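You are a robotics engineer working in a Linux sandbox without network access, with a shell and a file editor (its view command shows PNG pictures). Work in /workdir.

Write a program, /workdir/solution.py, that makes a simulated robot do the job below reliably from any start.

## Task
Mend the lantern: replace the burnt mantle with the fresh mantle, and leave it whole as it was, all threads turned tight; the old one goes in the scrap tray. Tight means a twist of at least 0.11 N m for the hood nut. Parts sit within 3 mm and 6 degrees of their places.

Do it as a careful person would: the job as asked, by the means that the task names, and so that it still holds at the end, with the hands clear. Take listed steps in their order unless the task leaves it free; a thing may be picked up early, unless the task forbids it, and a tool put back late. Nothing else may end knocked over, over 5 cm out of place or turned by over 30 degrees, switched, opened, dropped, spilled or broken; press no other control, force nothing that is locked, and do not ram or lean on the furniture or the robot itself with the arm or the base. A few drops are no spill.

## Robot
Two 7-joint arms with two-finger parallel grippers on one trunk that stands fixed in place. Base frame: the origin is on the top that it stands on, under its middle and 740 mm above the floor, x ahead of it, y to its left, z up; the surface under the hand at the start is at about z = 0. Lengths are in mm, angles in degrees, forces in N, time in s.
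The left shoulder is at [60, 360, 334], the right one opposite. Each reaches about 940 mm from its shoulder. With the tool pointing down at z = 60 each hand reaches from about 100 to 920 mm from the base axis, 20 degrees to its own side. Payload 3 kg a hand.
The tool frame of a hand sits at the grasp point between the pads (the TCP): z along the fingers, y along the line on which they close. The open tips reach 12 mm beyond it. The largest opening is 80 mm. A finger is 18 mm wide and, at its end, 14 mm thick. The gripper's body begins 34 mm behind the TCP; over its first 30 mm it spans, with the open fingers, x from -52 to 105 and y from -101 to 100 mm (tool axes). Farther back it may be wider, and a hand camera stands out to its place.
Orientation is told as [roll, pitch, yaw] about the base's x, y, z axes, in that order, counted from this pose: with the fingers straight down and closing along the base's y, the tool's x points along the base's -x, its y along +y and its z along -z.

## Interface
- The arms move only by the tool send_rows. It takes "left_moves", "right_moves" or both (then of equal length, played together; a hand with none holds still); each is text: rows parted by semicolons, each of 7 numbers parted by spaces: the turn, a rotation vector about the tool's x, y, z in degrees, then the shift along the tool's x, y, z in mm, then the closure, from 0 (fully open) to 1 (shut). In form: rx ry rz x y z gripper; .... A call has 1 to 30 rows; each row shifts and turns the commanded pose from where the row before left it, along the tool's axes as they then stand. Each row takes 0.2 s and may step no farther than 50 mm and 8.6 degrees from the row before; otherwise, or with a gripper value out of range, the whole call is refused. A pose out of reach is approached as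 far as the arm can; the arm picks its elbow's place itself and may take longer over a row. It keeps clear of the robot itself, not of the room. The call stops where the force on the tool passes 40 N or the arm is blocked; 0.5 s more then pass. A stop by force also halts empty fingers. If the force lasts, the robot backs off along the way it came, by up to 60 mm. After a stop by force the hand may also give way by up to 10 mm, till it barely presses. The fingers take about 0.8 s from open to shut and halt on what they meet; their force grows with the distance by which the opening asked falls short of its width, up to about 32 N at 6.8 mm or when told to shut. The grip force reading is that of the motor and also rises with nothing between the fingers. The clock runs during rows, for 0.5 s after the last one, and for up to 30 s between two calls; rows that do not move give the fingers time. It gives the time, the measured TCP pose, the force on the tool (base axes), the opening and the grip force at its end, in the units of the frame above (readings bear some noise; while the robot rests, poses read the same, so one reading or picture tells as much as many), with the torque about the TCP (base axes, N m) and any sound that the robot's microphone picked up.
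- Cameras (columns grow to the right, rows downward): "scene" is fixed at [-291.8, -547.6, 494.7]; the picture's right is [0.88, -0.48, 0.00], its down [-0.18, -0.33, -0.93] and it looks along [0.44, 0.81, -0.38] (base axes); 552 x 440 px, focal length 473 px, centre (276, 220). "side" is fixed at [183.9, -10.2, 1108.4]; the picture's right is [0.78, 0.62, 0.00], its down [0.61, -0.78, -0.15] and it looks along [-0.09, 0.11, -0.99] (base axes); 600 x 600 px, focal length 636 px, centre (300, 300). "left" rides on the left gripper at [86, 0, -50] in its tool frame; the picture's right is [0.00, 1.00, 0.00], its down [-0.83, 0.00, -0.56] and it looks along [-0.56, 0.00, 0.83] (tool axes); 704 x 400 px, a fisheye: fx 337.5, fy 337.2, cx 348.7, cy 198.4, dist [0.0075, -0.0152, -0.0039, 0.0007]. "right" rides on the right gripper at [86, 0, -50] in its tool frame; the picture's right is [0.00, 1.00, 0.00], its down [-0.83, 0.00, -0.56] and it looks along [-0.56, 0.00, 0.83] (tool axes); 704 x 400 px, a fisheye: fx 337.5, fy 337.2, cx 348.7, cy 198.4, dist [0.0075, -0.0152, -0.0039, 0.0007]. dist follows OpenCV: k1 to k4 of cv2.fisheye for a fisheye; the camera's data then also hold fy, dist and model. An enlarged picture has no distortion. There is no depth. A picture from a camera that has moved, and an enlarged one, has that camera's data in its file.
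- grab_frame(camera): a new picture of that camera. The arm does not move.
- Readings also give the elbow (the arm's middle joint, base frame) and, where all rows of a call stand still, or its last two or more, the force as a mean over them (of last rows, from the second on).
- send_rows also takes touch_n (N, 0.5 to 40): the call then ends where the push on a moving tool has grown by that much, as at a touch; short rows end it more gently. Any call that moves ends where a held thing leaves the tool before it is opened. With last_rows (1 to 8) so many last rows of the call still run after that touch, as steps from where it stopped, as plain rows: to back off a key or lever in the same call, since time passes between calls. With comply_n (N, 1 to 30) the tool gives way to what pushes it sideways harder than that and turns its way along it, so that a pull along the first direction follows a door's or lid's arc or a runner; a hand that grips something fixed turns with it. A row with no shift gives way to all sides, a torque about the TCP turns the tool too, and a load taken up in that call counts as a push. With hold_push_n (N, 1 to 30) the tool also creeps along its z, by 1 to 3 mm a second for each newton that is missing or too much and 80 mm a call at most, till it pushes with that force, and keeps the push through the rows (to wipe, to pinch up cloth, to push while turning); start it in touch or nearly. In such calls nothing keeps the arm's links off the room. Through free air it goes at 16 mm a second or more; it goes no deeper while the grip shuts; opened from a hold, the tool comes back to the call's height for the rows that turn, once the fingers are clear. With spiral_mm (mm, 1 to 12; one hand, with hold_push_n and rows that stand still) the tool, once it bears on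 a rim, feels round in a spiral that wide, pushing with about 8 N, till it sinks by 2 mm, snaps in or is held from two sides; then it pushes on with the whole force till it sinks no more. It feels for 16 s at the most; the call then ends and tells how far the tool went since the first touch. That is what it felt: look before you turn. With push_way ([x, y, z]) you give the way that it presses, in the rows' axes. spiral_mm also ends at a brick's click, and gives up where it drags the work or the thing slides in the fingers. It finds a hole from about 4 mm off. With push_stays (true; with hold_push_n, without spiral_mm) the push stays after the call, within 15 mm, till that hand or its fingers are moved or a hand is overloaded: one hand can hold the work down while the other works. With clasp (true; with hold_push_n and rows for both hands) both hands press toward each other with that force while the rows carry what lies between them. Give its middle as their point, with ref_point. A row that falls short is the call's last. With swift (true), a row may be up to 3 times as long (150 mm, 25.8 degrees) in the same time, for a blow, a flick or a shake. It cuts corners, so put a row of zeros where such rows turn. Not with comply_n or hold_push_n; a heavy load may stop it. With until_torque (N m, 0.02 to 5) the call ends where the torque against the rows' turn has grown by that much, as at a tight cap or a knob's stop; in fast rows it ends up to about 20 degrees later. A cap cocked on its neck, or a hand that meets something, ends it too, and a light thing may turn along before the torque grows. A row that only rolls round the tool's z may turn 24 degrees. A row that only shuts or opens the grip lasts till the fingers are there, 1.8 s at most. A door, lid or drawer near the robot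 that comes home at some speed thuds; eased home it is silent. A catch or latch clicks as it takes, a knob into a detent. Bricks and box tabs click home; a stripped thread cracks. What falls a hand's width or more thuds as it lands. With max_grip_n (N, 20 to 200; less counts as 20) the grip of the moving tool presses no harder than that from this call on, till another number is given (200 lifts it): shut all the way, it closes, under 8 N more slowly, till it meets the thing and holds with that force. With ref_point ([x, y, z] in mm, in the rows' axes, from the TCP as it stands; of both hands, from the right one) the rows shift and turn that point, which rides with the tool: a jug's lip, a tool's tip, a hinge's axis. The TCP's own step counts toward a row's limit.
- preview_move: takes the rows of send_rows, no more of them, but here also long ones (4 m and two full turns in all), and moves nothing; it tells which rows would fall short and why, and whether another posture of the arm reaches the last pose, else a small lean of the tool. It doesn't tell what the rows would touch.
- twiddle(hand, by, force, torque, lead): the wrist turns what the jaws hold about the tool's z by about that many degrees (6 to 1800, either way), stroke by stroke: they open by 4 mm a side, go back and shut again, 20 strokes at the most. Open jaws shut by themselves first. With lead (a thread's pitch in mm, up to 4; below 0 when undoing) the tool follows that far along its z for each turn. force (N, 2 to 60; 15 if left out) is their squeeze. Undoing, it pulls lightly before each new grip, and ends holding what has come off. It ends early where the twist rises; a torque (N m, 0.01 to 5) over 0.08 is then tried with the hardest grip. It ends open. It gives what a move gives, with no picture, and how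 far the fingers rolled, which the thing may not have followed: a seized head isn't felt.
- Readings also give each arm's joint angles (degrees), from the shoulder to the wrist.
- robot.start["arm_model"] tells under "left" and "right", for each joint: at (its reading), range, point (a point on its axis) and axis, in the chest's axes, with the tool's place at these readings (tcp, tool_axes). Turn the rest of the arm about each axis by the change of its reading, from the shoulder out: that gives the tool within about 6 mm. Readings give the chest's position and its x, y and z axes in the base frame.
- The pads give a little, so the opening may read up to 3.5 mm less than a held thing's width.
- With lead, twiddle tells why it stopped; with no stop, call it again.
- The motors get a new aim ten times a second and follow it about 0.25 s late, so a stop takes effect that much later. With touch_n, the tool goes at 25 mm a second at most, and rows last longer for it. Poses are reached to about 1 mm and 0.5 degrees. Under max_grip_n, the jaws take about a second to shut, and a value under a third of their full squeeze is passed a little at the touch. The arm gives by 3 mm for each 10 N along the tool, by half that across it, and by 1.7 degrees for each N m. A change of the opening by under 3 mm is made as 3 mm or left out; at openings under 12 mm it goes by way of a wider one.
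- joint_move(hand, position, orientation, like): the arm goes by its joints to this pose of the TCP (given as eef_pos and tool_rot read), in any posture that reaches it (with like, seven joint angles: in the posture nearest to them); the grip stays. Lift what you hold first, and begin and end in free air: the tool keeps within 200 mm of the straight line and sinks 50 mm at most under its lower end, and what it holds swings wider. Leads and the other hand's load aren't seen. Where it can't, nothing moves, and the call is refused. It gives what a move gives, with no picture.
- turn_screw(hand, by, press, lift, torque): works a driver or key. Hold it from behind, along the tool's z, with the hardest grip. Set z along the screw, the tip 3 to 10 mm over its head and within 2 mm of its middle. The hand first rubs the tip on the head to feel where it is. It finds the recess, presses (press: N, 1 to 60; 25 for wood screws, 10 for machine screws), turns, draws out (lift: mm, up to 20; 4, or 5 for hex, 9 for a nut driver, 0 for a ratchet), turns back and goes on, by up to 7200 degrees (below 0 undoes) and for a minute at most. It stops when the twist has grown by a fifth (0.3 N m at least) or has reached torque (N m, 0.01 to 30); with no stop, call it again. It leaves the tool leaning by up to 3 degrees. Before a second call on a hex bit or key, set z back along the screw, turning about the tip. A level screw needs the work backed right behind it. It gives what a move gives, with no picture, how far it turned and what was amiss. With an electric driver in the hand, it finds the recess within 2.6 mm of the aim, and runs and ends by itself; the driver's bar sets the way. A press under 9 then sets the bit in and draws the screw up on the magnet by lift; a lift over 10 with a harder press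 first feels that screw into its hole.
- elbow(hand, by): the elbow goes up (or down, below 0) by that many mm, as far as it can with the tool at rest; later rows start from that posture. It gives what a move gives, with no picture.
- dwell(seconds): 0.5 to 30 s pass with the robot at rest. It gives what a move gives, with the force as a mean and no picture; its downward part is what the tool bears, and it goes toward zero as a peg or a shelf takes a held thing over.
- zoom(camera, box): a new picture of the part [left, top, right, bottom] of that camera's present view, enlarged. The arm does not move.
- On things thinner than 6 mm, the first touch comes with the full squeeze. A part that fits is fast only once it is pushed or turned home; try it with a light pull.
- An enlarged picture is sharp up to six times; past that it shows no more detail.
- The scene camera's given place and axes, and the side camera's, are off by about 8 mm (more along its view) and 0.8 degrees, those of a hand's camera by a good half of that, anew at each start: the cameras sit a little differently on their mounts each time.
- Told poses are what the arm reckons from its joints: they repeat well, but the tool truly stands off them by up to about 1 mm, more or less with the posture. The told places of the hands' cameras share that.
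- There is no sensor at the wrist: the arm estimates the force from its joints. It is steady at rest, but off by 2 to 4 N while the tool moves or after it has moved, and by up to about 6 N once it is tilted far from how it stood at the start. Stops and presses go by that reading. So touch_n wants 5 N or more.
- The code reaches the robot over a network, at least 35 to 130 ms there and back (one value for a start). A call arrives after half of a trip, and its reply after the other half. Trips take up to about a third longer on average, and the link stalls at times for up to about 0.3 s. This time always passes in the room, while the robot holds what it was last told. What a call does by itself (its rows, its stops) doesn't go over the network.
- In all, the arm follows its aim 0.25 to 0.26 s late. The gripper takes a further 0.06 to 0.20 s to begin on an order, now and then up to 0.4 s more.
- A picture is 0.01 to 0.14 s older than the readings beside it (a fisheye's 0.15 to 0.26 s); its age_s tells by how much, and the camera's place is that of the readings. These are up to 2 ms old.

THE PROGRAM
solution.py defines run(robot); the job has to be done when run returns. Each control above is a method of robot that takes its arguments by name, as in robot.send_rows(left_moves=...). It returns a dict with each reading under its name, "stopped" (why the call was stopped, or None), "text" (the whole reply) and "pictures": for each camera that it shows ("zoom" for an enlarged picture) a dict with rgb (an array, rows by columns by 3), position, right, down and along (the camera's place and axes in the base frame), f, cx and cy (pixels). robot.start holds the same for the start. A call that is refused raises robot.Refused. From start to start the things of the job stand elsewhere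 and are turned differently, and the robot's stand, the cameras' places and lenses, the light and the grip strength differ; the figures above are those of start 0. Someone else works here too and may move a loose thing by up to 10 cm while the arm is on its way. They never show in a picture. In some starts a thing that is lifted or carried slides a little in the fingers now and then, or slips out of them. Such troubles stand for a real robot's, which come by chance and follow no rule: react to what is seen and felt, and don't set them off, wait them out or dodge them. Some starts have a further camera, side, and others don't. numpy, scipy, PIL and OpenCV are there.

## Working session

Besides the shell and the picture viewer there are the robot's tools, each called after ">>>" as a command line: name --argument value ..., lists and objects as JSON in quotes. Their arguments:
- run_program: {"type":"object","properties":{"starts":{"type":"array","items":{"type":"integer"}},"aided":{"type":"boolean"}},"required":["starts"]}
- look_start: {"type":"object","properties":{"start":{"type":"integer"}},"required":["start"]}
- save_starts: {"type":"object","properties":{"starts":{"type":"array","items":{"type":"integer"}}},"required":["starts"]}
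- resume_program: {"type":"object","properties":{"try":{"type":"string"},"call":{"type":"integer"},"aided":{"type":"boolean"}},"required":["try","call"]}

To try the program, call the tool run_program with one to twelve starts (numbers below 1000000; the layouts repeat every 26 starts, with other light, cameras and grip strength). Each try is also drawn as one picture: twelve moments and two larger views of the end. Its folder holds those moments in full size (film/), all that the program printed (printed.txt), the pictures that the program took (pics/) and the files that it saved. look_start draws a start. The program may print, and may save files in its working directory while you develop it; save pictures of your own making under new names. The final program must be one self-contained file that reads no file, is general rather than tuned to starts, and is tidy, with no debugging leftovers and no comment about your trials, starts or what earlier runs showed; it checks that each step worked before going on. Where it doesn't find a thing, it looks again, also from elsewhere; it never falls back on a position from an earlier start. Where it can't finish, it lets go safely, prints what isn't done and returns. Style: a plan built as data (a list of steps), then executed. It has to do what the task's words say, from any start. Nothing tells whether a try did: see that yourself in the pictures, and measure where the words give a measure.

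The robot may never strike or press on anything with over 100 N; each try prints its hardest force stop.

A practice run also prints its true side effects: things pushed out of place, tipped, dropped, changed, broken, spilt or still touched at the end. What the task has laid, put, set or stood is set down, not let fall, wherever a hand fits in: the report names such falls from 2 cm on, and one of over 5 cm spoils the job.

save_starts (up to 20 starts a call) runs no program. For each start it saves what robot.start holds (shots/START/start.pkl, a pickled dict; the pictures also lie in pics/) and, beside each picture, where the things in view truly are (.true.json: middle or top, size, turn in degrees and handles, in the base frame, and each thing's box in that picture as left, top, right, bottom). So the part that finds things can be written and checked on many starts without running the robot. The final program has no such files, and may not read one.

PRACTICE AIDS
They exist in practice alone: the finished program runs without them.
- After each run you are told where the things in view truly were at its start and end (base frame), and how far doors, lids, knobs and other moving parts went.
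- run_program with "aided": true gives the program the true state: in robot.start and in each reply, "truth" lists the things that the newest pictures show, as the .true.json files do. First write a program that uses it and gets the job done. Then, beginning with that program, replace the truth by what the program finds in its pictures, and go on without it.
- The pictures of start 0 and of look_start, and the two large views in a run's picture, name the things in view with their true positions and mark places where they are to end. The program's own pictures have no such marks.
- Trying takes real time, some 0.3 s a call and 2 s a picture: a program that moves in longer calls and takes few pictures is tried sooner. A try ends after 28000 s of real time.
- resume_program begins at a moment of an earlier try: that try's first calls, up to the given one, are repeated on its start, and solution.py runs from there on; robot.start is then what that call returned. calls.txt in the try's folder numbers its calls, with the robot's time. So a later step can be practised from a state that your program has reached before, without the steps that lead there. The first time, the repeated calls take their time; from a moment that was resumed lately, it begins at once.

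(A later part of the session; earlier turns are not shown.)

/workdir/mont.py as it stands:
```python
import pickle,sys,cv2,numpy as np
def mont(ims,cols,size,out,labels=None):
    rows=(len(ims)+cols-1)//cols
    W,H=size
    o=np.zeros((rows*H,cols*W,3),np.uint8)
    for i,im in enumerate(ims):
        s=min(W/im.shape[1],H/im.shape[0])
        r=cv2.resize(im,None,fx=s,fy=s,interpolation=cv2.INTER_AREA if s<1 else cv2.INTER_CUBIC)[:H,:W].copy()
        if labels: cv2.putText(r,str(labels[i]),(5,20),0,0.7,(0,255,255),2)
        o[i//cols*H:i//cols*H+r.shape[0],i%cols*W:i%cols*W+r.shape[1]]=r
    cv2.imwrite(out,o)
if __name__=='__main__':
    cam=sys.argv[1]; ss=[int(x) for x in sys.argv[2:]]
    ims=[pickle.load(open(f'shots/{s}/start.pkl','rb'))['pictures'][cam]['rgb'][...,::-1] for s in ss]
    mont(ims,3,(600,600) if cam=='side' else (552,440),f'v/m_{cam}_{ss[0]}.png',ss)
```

View /workdir/v/m_side_1.png

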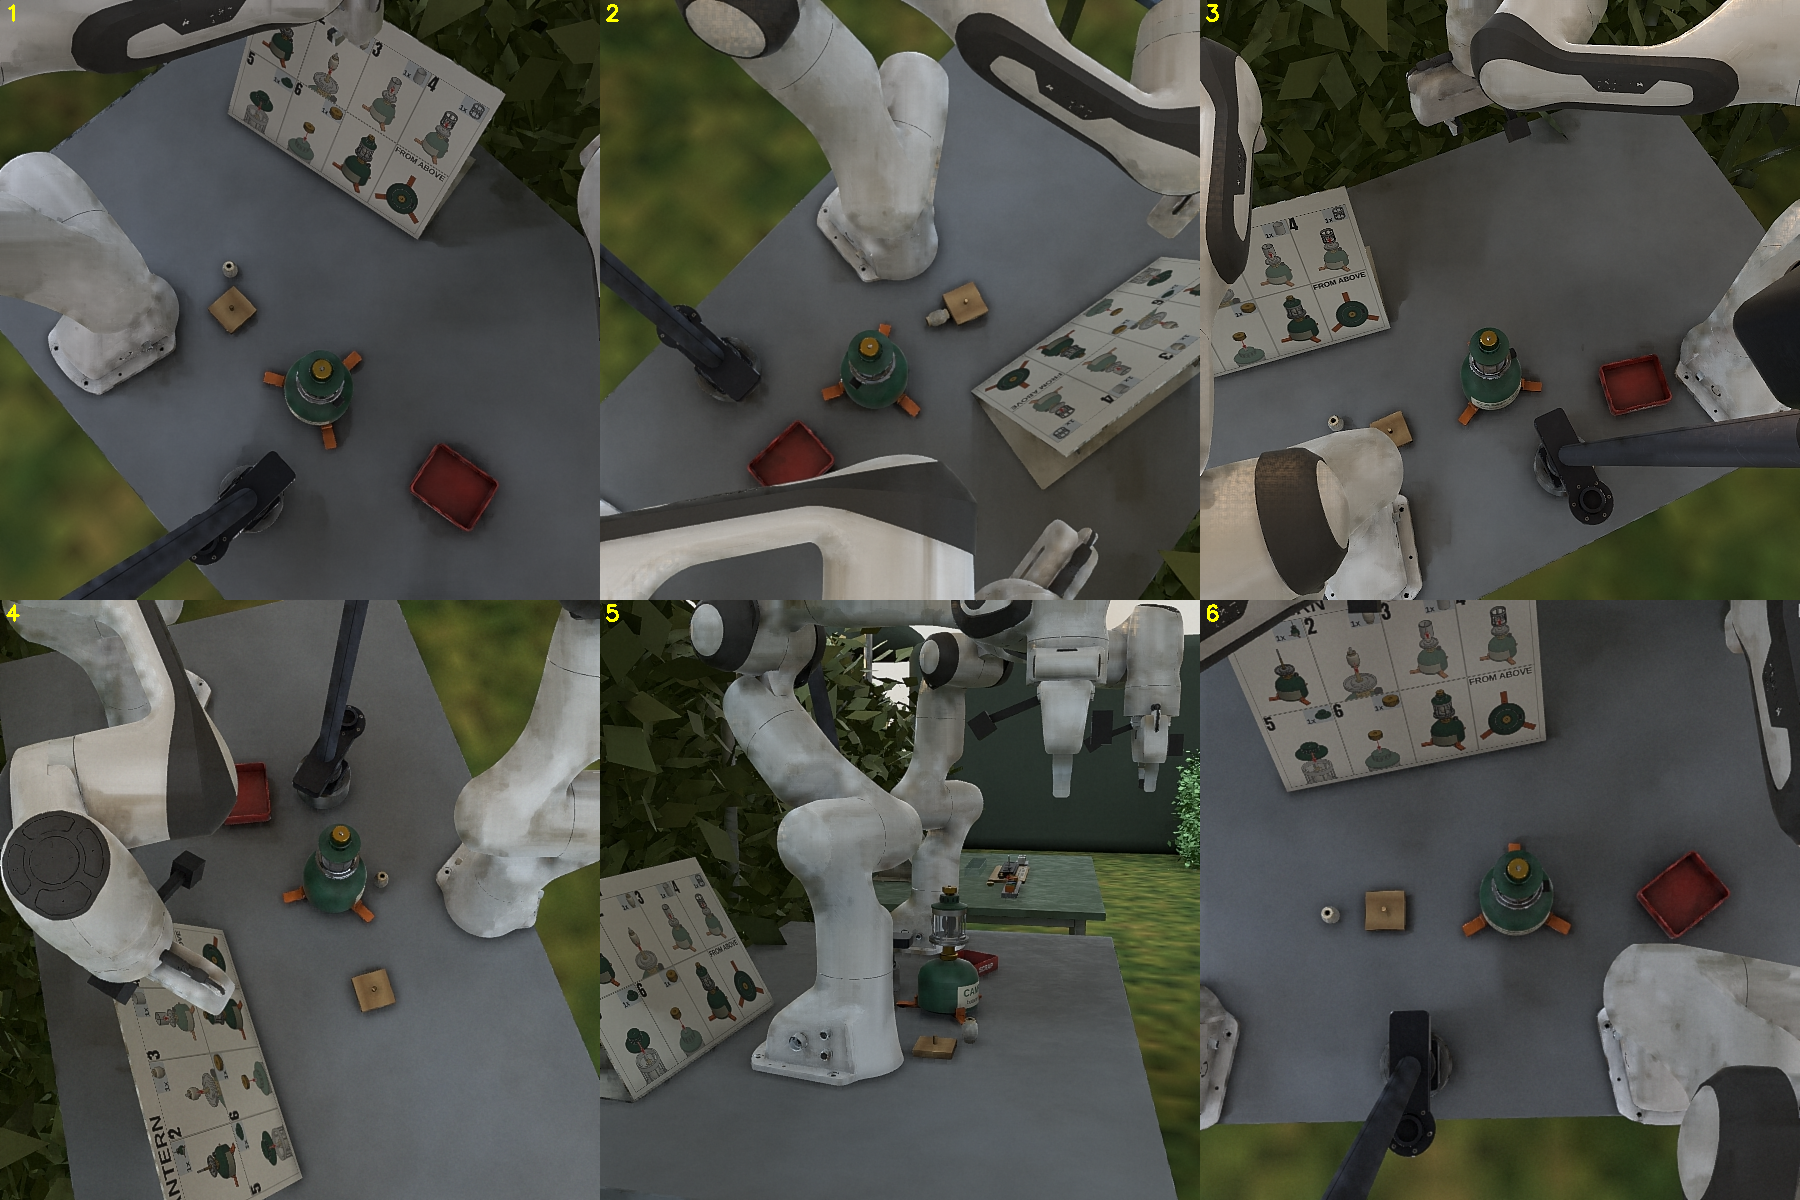

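View /workdir/v/m_scene_1.png

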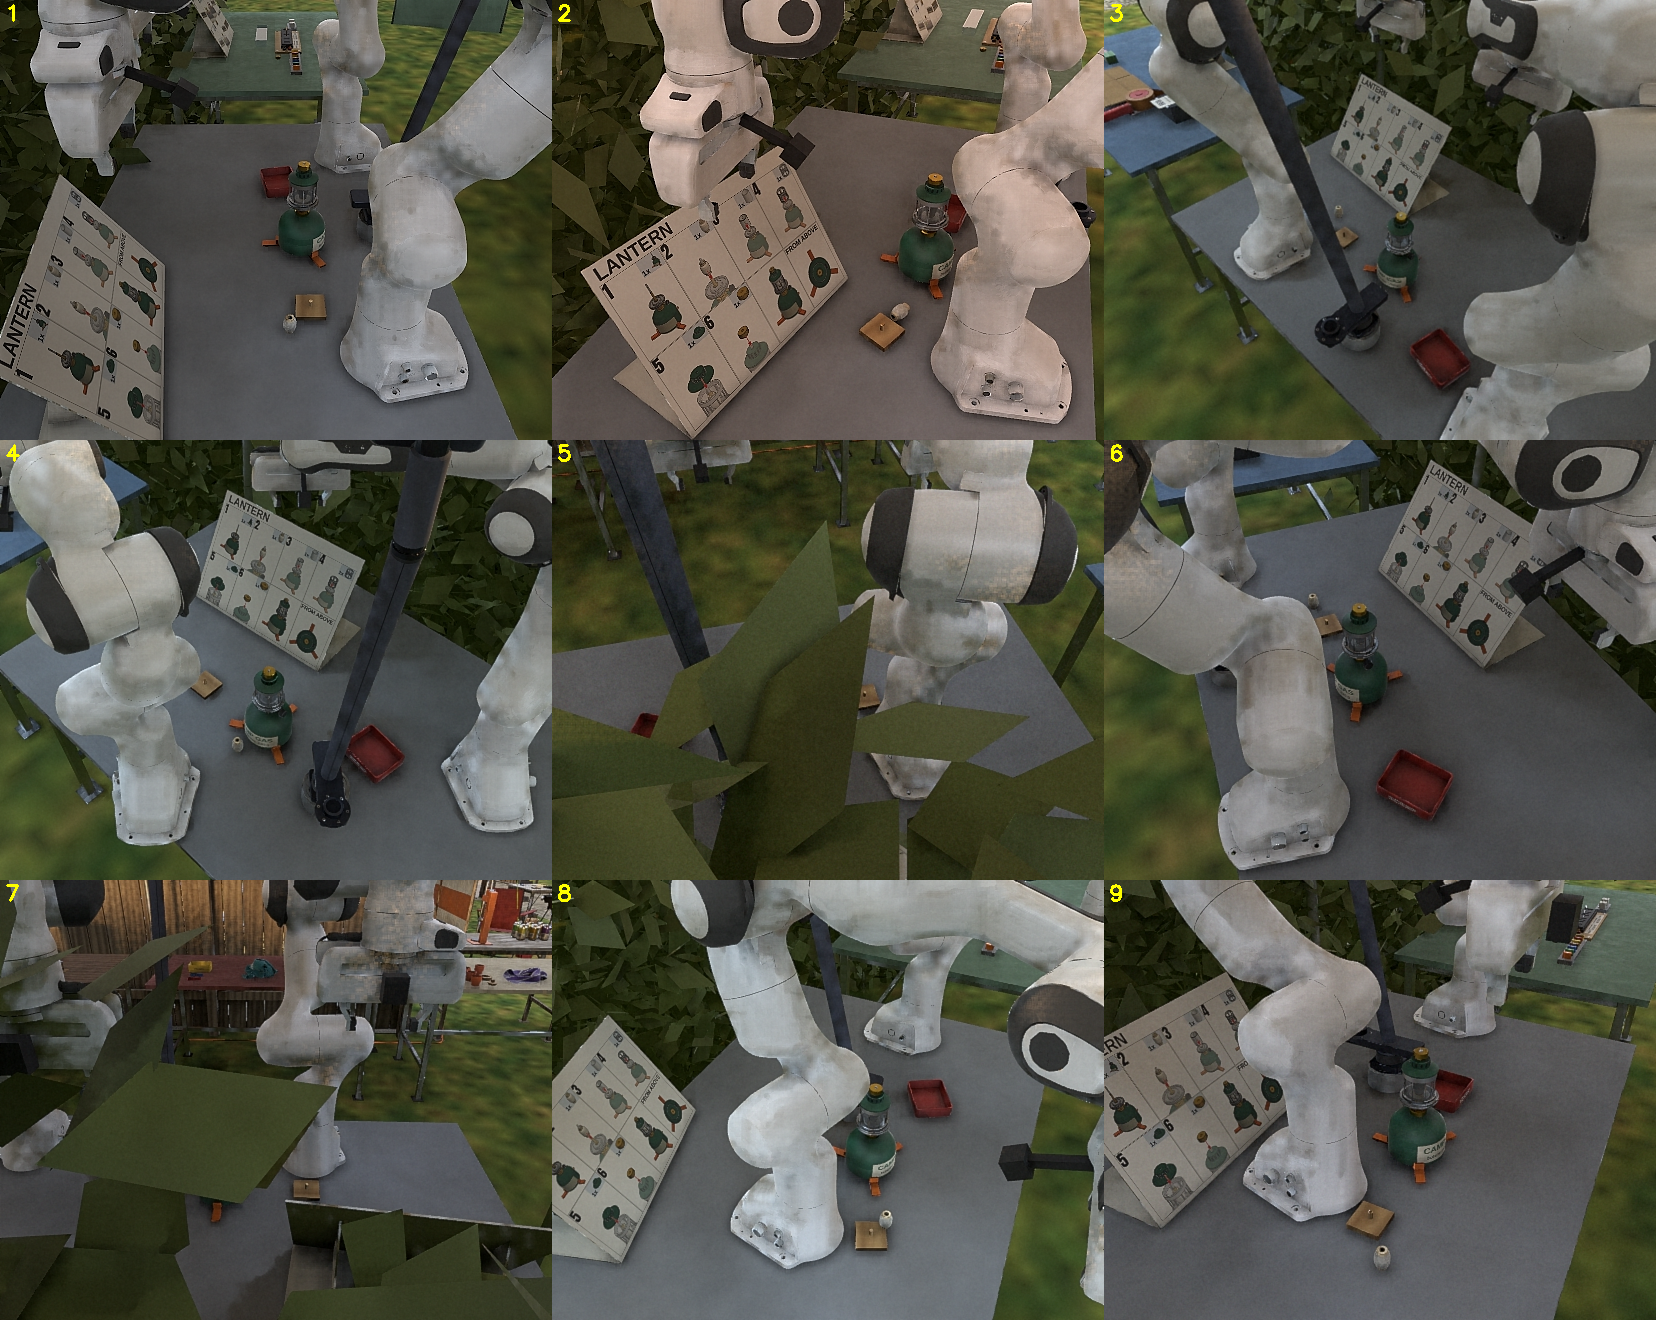

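View /workdir/v/m_side_7.png

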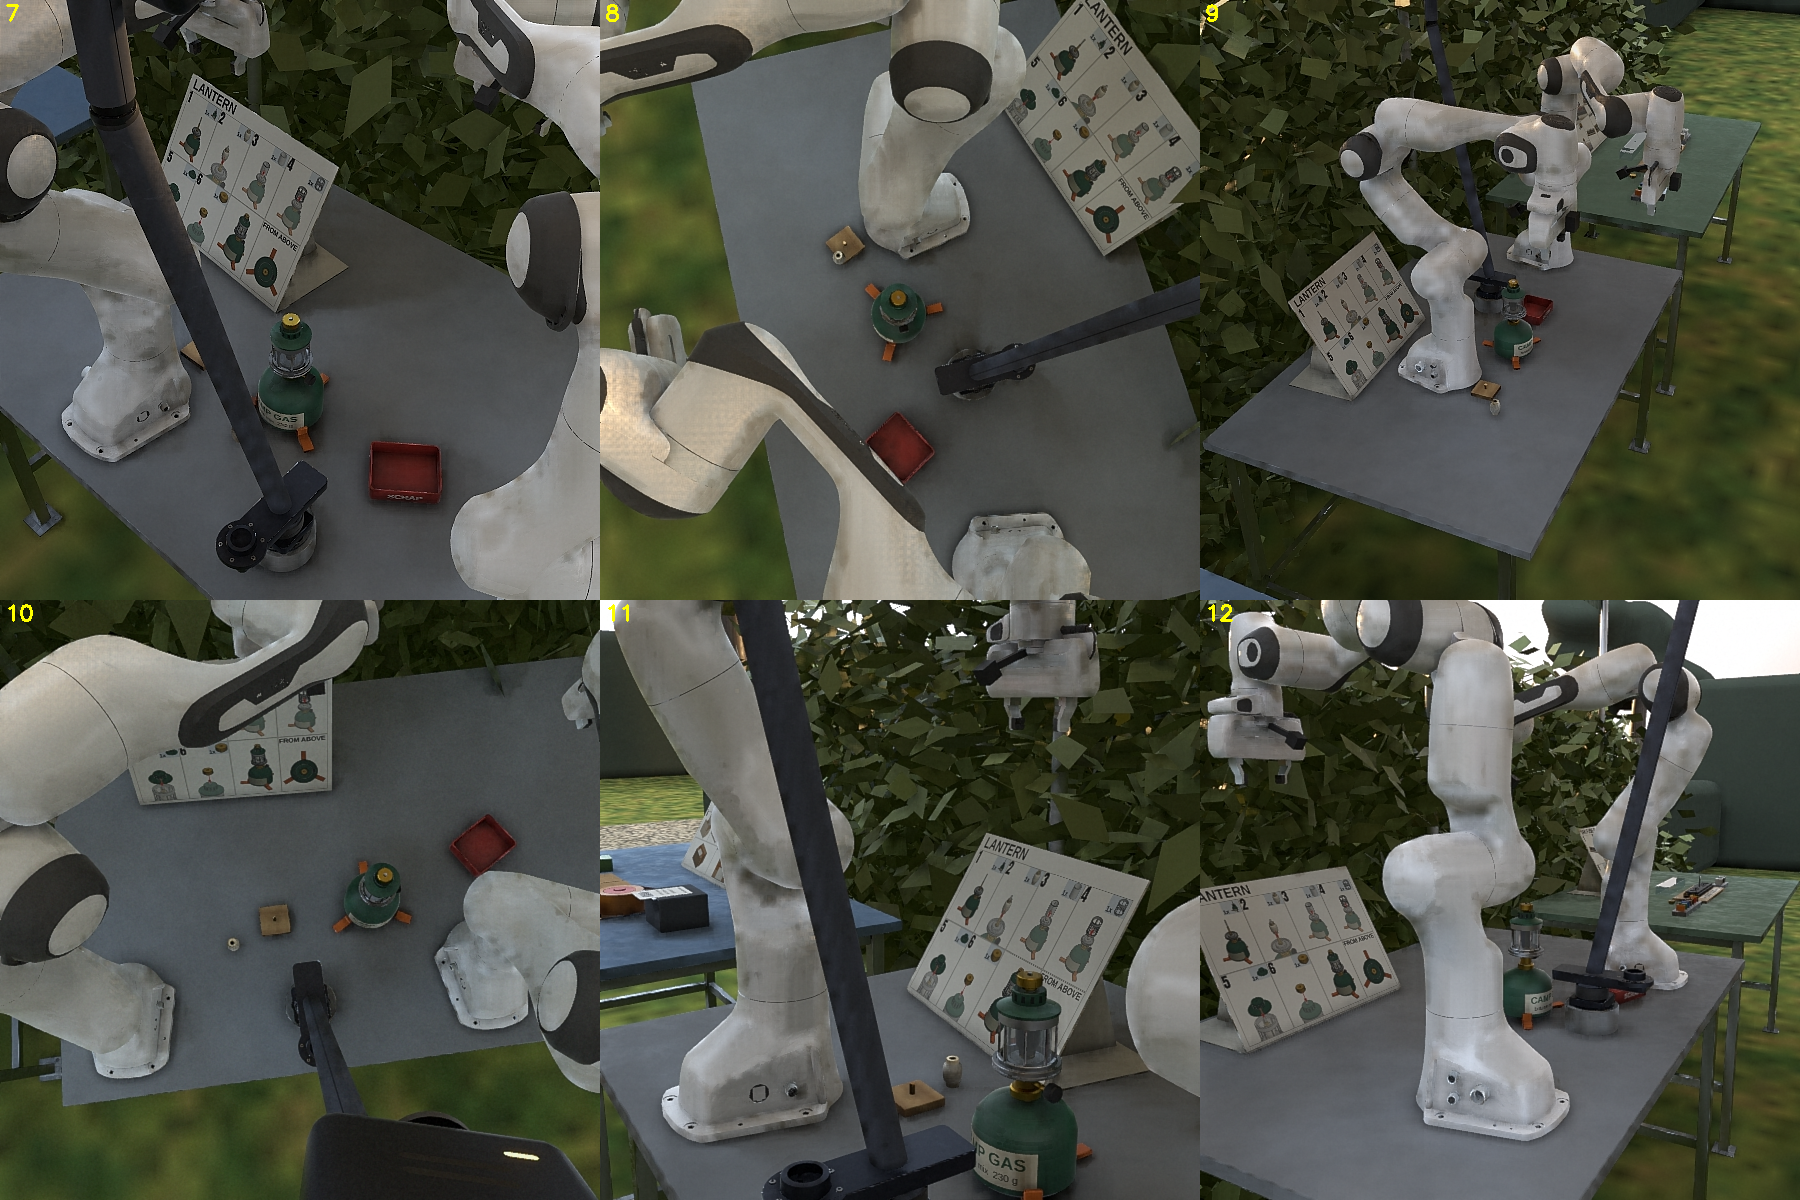

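View /workdir/v/m_side_19.png

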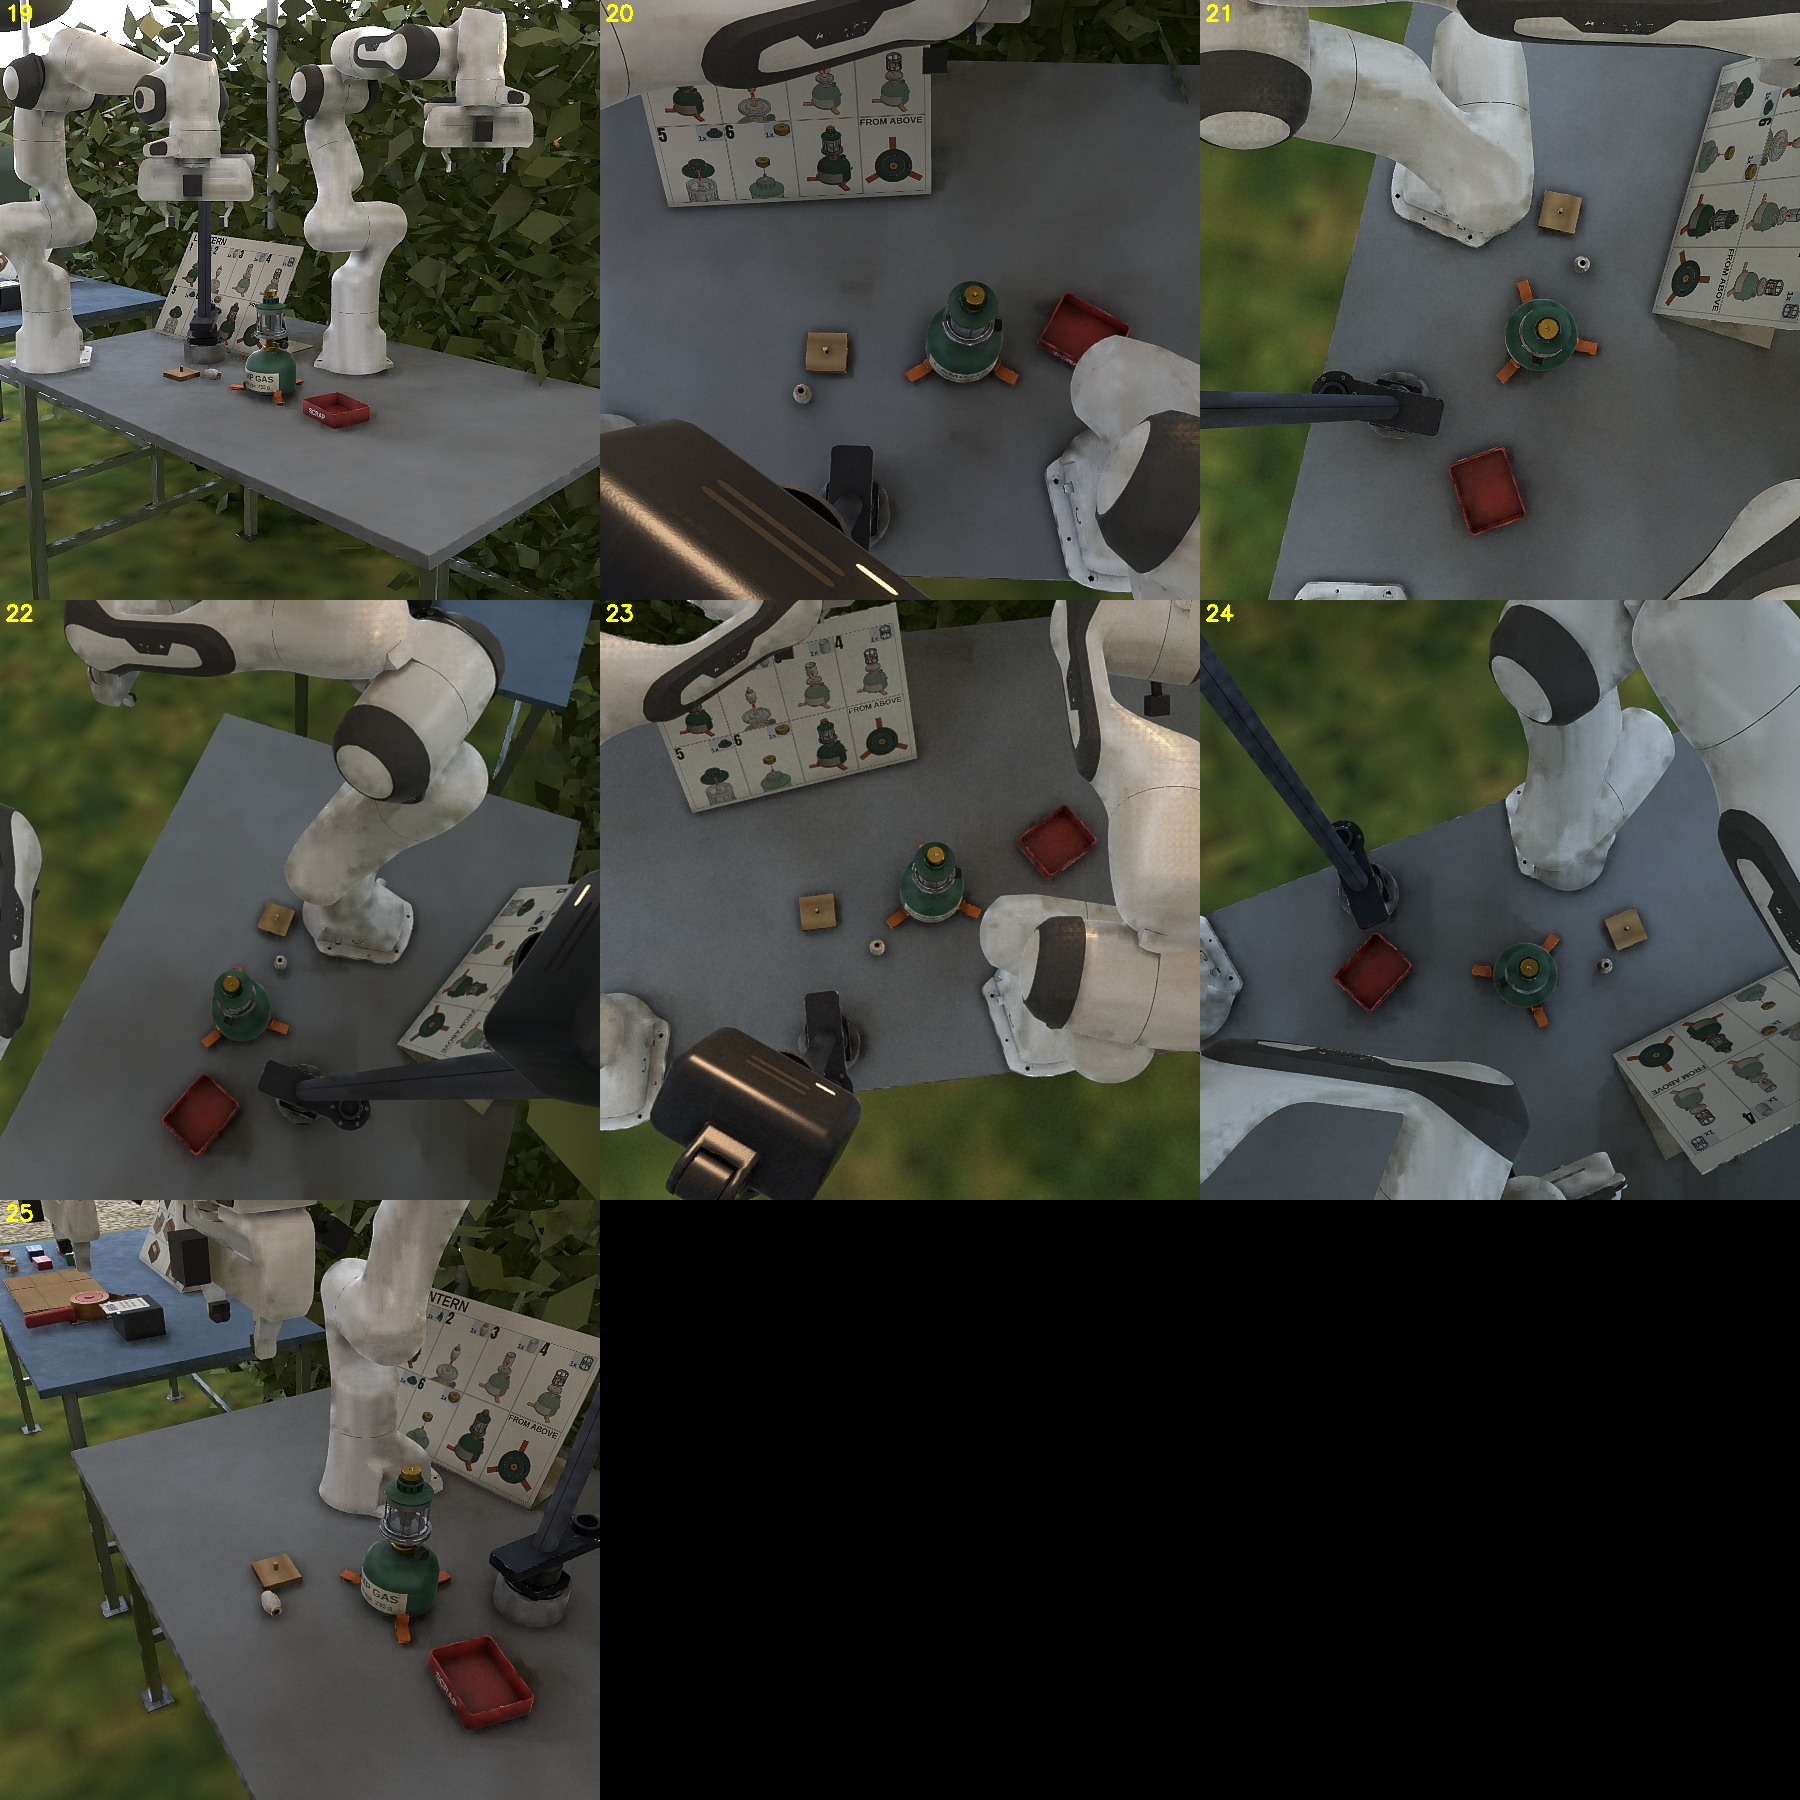

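```bash
cd /workdir; python3 -c "
import json,pickle
for s in range(26):
    t={x['name']:x for x in json.load(open(f'shots/{s}/pics/000_side.true.json'))['things']}
    f=t['fresh mantle'];d=pickle.load(open(f'shots/{s}/start.pkl','rb'))
    print(s,f['centre'],f['tilt'],f['yaw'],f['foot_top_z'],t.get('mantle block',{}).get('centre'),t.get('mantle block',{}).get('yaw'),d['pictures']['side']['position'],d['pictures']['side']['f'], d['pictures']['left']['f'],d['pictures']['left']['rgb'].shape)
"
```

```text
0 [82.0, 239.0, 19.0] 0 140.0 [0.0, 38.0] None None [ 183.9  -10.2 1108.4] 636.2 337.5 (400, 704, 3)
1 [223.0, 303.0, 19.0] 0 158.0 [0.0, 38.0] None None [  65.1  -45.2 1110.9] 678.4 337.5 (400, 704, 3)
2 [205.0, 295.0, 12.0] 90 -25.0 [-4.0, 27.0] [224.0, 347.0, 13.0] -114.0 [ 353.    22.1 1081.1] 654.7 337.5 (400, 704, 3)
3 [233.0, 333.0, 19.0] 0 -22.0 [0.0, 38.0] None None [-162.8  194.9 1149.2] 646.8 337.5 (400, 704, 3)
4 [124.0, 184.0, 19.0] 0 54.0 [0.0, 38.0] None None [ 541.5  254.3 1068.9] 636.2 337.5 (400, 704, 3)
5 [217.0, -249.0, 19.0] 0 -59.0 [0.0, 38.0] None None [  350.5 -1425.6   449.8] 776.1 337.5 (400, 704, 3)
6 [223.0, 131.0, 19.0] 0 150.0 [0.0, 38.0] None None [  40.2 -132.2 1081. ] 711.6 337.5 (400, 704, 3)
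7 [90.0, 174.0, 19.0] 0 -29.0 [0.0, 38.0] None None [-442.8 -411.8 1130.9] 824.2 337.5 (400, 704, 3)
8 [199.0, -296.0, 31.0] 0 -108.0 [12.0, 50.0] None None [ 152.    39.7 1205.6] 589.2 337.5 (400, 704, 3)
9 [228.0, -469.0, 19.0] 0 72.0 [0.0, 38.0] None None [  912.1 -1939.6  1302.6] 824.2 337.5 (400, 704, 3)
10 [139.0, 139.0, 19.0] 0 123.0 [0.0, 38.0] None None [ -53.2   30.7 1143.1] 553.1 337.5 (400, 704, 3)
11 [249.0, 262.0, 19.0] 0 -177.0 [0.0, 38.0] None None [-327.8 -538.1  489.7] 824.2 337.5 (400, 704, 3)
12 [153.0, 254.0, 19.0] 0 -5.0 [0.0, 38.0] None None [-418.5 1141.   459.9] 667.3 337.5 (400, 704, 3)
13 [289.0, 180.0, 19.0] 0 94.0 [0.0, 38.0] None None [ -69.4  -82.4 1075.3] 606.2 337.5 (400, 704, 3)
14 [243.0, -217.0, 19.0] 0 -72.0 [0.0, 38.0] None None [ 459.6   55.4 1211.2] 662.8 337.5 (400, 704, 3)
15 [232.0, 66.0, 19.0] 0 -45.0 [0.0, 38.0] None None [-995.2 1444.9 1237.2] 824.2 337.5 (400, 704, 3)
16 [188.0, 304.0, 19.0] 0 -175.0 [0.0, 38.0] None None [ 270.3  -18.4 1098.1] 640.9 337.5 (400, 704, 3)
17 [209.0, 302.0, 19.0] 0 -16.0 [0.0, 38.0] None None [ -35.9  143.2 1044.3] 478.8 337.5 (400, 704, 3)
18 [299.0, 343.0, 19.0] 0 46.0 [0.0, 38.0] [230.0, 400.0, 13.0] -90.0 [ 191.9  141.3 1174.5] 789.2 337.5 (400, 704, 3)
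19 [164.0, 35.0, 12.0] 90 -34.0 [-5.0, 29.0] None None [1943.3  227.4  561.7] 824.2 337.5 (400, 704, 3)
20 [163.0, 80.0, 19.0] 0 17.0 [0.0, 38.0] None None [-125.8  -66.4 1126.4] 791.1 337.5 (400, 704, 3)
21 [230.0, 273.0, 19.0] 0 -39.0 [0.0, 38.0] None None [ 140.8   91.1 1135.8] 719.4 337.5 (400, 704, 3)
22 [128.0, -215.0, 19.0] 0 -42.0 [0.0, 38.0] None None [ -27.4  103.2 1154.2] 607.2 337.5 (400, 704, 3)
23 [153.0, -96.0, 19.0] 0 123.0 [0.0, 38.0] None None [-141.7  -94.3 1405. ] 824.2 337.5 (400, 704, 3)
24 [276.0, 337.0, 19.0] 0 143.0 [0.0, 38.0] None None [ 292.6  138.  1136.5] 641.0 337.5 (400, 704, 3)
25 [333.0, -167.0, 12.0] 90 176.0 [-4.0, 27.0] None None [643.3 481.8 700.2] 690.3 337.5 (400, 704, 3)
```

```bash
cd /workdir; cat > solution.py <<'E'
import numpy as np, cv2
def proj(c,p):
    d=np.array(p,float)-c['position']
    return c['cx']+c['f']*d@c['right']/(d@c['along']), c['cy']+c['f']*d@c['down']/(d@c['along'])
def run(robot):
    st=robot.start
    print([a for a in dir(robot) if not a.startswith('_')])
    T={t['name']:t for t in st['truth']}
    def z(cam,p,r,name):
        u,v=proj(st['pictures'][cam],p)
        try:
            o=robot.zoom(camera=cam,box=[int(u-r),int(v-r),int(u+r),int(v+r)])
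        except robot.Refused as e:
            print('refused',e); return
        print(name,o['text'][:300],{k:(v if k!='rgb' else v.shape) for k,v in o['pictures']['zoom'].items()})
    n=T['hood nut']['centre']
    z('side',[n[0],n[1],165],75,'lantern')
    z('side',T['fresh mantle']['centre'],50,'fresh')
    z('side',T['leaflet']['centre'],130,'leaf')
    z('side',np.array(st['right_eef_pos'])+[0,0,60],90,'hand')
    o=robot.send_rows(right_moves='0 0 0 0 0 0 0')
    print(o['text'],list(o),list(o['pictures']))
    o=robot.preview_move(right_moves='0 0 0 300 0 200 0;0 0 0 300 0 200 0')
    print(o['text'],list(o))
E
```

```text
(no output)
```

>>> run_program --starts '[11]' --aided true

```text
start 11: the program ran to its end; ended at 1 s after 6 calls; force stops 0; side effects: none; picture: runs/003_start11/film.png
truly, at the start (base frame, mm): fresh mantle middle [249.0, 262.0, 19.0], turned -177.0 degrees; lantern globe middle [190.0, 50.0, 157.0], turned -90.0 degrees; globe guard middle [190.0, 50.0, 158.0], turned -90.0 degrees; lantern hood middle [190.0, 50.0, 198.0], turned -90.0 degrees; hood nut middle [190.0, 50.0, 216.0], turned -90.0 degrees; burnt mantle middle [190.0, 50.0, 159.0], turned -90.0 degrees; scrap tray inside top [200.0, -231.0, 4.0], turned -65.0 degrees; leaflet middle [452.0, 374.0, 133.0], turned -98.0 degrees
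truly, at the end (base frame, mm): fresh mantle middle [249.0, 262.0, 19.0], turned -177.0 degrees; lantern globe middle [190.0, 50.0, 157.0], turned -90.0 degrees; globe guard middle [190.0, 50.0, 158.0], turned -90.0 degrees; lantern hood middle [190.0, 50.0, 198.0], turned -90.0 degrees; hood nut middle [190.0, 50.0, 216.0], turned -90.0 degrees; burnt mantle middle [190.0, 50.0, 159.0], turned -90.0 degrees; scrap tray inside top [200.0, -231.0, 4.0], turned -65.0 degrees; leaflet middle [452.0, 374.0, 133.0], turned -98.0 degrees
['Refused', 'start']
lantern 4.00 times; it has an f, cx and cy of its own {'position': array([-327.8, -538.1,  489.7]), 'right': array([ 0.851 , -0.5252,  0.    ]), 'down': array([-0.1226, -0.1987, -0.9724]), 'along': array([ 0.5106,  0.8275, -0.2335]), 'f': 3297.0, 'cx': -224.0, 'cy': -236.0, 'age_s': 0.078, 'rgb': (600, 600, 3)}
fresh 6.00 times; it has an f, cx and cy of its own {'position': array([-327.8, -538.1,  489.7]), 'right': array([ 0.851 , -0.5252,  0.    ]), 'down': array([-0.1226, -0.1987, -0.9724]), 'along': array([ 0.5106,  0.8275, -0.2335]), 'f': 4945.5, 'cx': -24.0, 'cy': -756.0, 'age_s': 0.092, 'rgb': (600, 600, 3)}
leaf 2.31 times; it has an f, cx and cy of its own {'position': array([-327.8, -538.1,  489.7]), 'right': array([ 0.851 , -0.5252,  0.    ]), 'down': array([-0.1226, -0.1987, -0.9724]), 'along': array([ 0.5106,  0.8275, -0.2335]), 'f': 1902.1, 'cx': 16.2, 'cy': 193.8, 'age_s': 0.058, 'rgb': (600, 600, 3)}
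refused 792 is not a number from 0 to 600
time: 1.1
left_eef_pos: [467.6, 371.6, 455.3]
left_tool_rot: [0.0, 0.0, 0.0]
left_force: [0.0, 0.0, 0.0]
left_mean force: [0.01, 0.01, 0.01]
left_moment: [0.01, 0.0, 0.01]
left_grip_width: 80.1
left_finger_force: 0.0
left_joint angles: [1.1, -27.5, -2.2, 128.1, -1.0, 79.4, -0.7]
left_elbow: [-13.0, 365.1, 652.0]
right_eef_pos: [644.1, -104.9, 459.5]
right_tool_rot: [0.0, 0.0, 0.0]
right_force: [0.0, 0.0, 0.0]
right_mean force: [0.0, 0.0, 0.0]
right_moment: [-0.01, -0.02, 0.0]
right_grip_width: 80.1
right_finger_force: 0.1
right_joint angles: [18.9, 14.7, 5.6, 80.5, -1.4, 84.9, 24.5]
right_elbow: [208.0, -301.0, 619.0]
right joints allow a turn about the tool's z of: [90.0, -240.0]
chest position: [-0.1, 0.0, 334.0]
chest axes: [[1.0, 0.0, 0.0], [0.0, 1.0, 0.0], [0.0, 0.0, 1.0]] ['stopped', 'text', 'time', 'left_eef_pos', 'left_tool_rot', 'left_force', 'left_mean force', 'left_moment', 'left_grip_width', 'left_finger_force', 'left_joint angles', 'left_elbow', 'right_eef_pos', 'right_tool_rot', 'right_force', 'right_mean force', 'right_moment', 'right_grip_width', 'right_finger_force', 'right_joint angles', 'right_elbow', "right joints allow a turn about the tool's z of", 'chest position', 'chest axes', 'truth', 'pictures'] []
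every row is in reach ['stopped', 'text', 'every row is in reach', 'truth', 'pictures']
```

>>> save_starts --starts '[26,28,34,45,54,1000]'

```text
shots/26: start.pkl, pics/000_scene.true.json, pics/000_right.true.json, pics/000_left.true.json, pics/000_side.true.json
shots/28: start.pkl, pics/000_scene.true.json, pics/000_right.true.json, pics/000_left.true.json, pics/000_side.true.json
shots/34: start.pkl, pics/000_scene.true.json, pics/000_right.true.json, pics/000_left.true.json, pics/000_side.true.json
shots/45: start.pkl, pics/000_scene.true.json, pics/000_right.true.json, pics/000_left.true.json, pics/000_side.true.json
shots/54: start.pkl, pics/000_scene.true.json, pics/000_right.true.json, pics/000_left.true.json, pics/000_side.true.json
shots/1000: start.pkl, pics/000_scene.true.json, pics/000_right.true.json, pics/000_left.true.json, pics/000_side.true.json
```

```bash
cd /workdir; ls runs/003_start11 runs/003_start11/pics; cat runs/003_start11/calls.txt; python3 -c "
import json,pickle
for s in [0,26,2,28,54,8,34,19,45,12,1000]:
    t={x['name']:x for x in json.load(open(f'shots/{s}/pics/000_scene.true.json'))['things']}
    f=t['fresh mantle'];d=pickle.load(open(f'shots/{s}/start.pkl','rb'))
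    print(s,f['centre'],f['tilt'],f['yaw'],t['hood nut']['centre'],t['scrap tray inside']['top'],list(d['pictures']),d['pictures']['scene']['position'],d['left_eef_pos'],d['pictures']['left']['f'],d['pictures']['left']['dist'])
"; python3 -c "
import cv2,glob
from mont import mont
fs=sorted(glob.glob('runs/003_start11/pics/*zoom*.png'))
mont([cv2.imread(f) for f in fs],3,(600,600),'v/a.png')
"
```

```text
runs/003_start11:
calls.txt
film
film.png
pics
printed.txt
solution.py

runs/003_start11/pics:
000_left.json
000_left.png
000_right.json
000_right.png
000_scene.json
000_scene.png
000_side.json
000_side.png
001_zoom.json
001_zoom.png
002_zoom.json
002_zoom.png
003_zoom.json
003_zoom.png
1 0.1 s zoom
2 0.2 s zoom
3 0.3 s zoom
4 1.1 s send_rows
5 1.2 s preview_move
0 [82.0, 239.0, 19.0] 0 140.0 [190.0, 50.0, 216.0] [176.0, -145.0, 4.0] ['scene', 'right', 'left', 'side'] [-291.8 -547.6  494.7] [477.0, 352.0, 423.5] 337.5 [ 0.0075 -0.0152 -0.0039  0.0007]
26 [82.0, 239.0, 19.0] 0 140.0 [190.0, 50.0, 216.0] [176.0, -145.0, 4.0] ['scene', 'right', 'left', 'side'] [-103.5    9.1  875.7] [520.6, 374.1, 425.4] 337.5 [ 0.0075 -0.0152 -0.0039  0.0007]
2 [205.0, 295.0, 12.0] 90 -25.0 [190.0, 150.0, 216.0] [182.0, -43.0, 4.0] ['scene', 'right', 'left', 'side'] [ 81.1 961.3 731. ] [383.7, 517.6, 390.1] 337.5 [ 0.0075 -0.0152 -0.0039  0.0007]
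28 [205.0, 295.0, 12.0] 90 -25.0 [190.0, 150.0, 216.0] [182.0, -43.0, 4.0] ['scene', 'right', 'left', 'side'] [128.  946.2 766.6] [386.1, 541.0, 482.1] 337.5 [ 0.0075 -0.0152 -0.0039  0.0007]
54 [205.0, 295.0, 12.0] 90 -25.0 [190.0, 150.0, 216.0] [182.0, -43.0, 4.0] ['scene', 'right', 'left', 'side'] [ -89.9 -309.1  859.7] [365.3, 503.7, 414.7] 337.5 [ 0.0075 -0.0152 -0.0039  0.0007]
8 [199.0, -296.0, 31.0] 0 -108.0 [110.0, -150.0, 216.0] [171.0, 101.0, 4.0] ['scene', 'right', 'left', 'side'] [ 340.3 -880.3  877.6] [408.0, -44.4, 450.3] 337.5 [ 0.0075 -0.0152 -0.0039  0.0007]
34 [199.0, -296.0, 31.0] 0 -108.0 [110.0, -150.0, 216.0] [171.0, 101.0, 4.0] ['scene', 'right', 'left', 'side'] [467.4 541.5 748.9] [481.6, -57.3, 429.4] 337.5 [ 0.0075 -0.0152 -0.0039  0.0007]
19 [164.0, 35.0, 12.0] 90 -34.0 [254.0, 170.0, 216.0] [409.0, 302.0, 4.0] ['scene', 'right', 'left', 'side'] [1189.9  583.4 1046.6] [369.9, 561.9, 486.8] 337.5 [ 0.0075 -0.0152 -0.0039  0.0007]
45 [164.0, 35.0, 12.0] 90 -34.0 [254.0, 170.0, 216.0] [409.0, 302.0, 4.0] ['scene', 'right', 'left', 'side'] [911.8 284.3 824. ] [393.3, 438.9, 401.2] 337.5 [ 0.0075 -0.0152 -0.0039  0.0007]
12 [153.0, 254.0, 19.0] 0 -5.0 [140.0, 0.0, 216.0] [20.0, -195.0, 4.0] ['scene', 'right', 'left', 'side'] [-399.9 -610.3  714.8] [583.6, 232.0, 461.2] 337.5 [ 0.0075 -0.0152 -0.0039  0.0007]
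1000 [153.0, 254.0, 19.0] 0 -5.0 [140.0, 0.0, 216.0] [20.0, -195.0, 4.0] ['scene', 'right', 'left', 'side'] [-139.3 -478.7 1089.5] [486.3, 186.9, 435.6] 337.5 [ 0.0075 -0.0152 -0.0039  0.0007]
```

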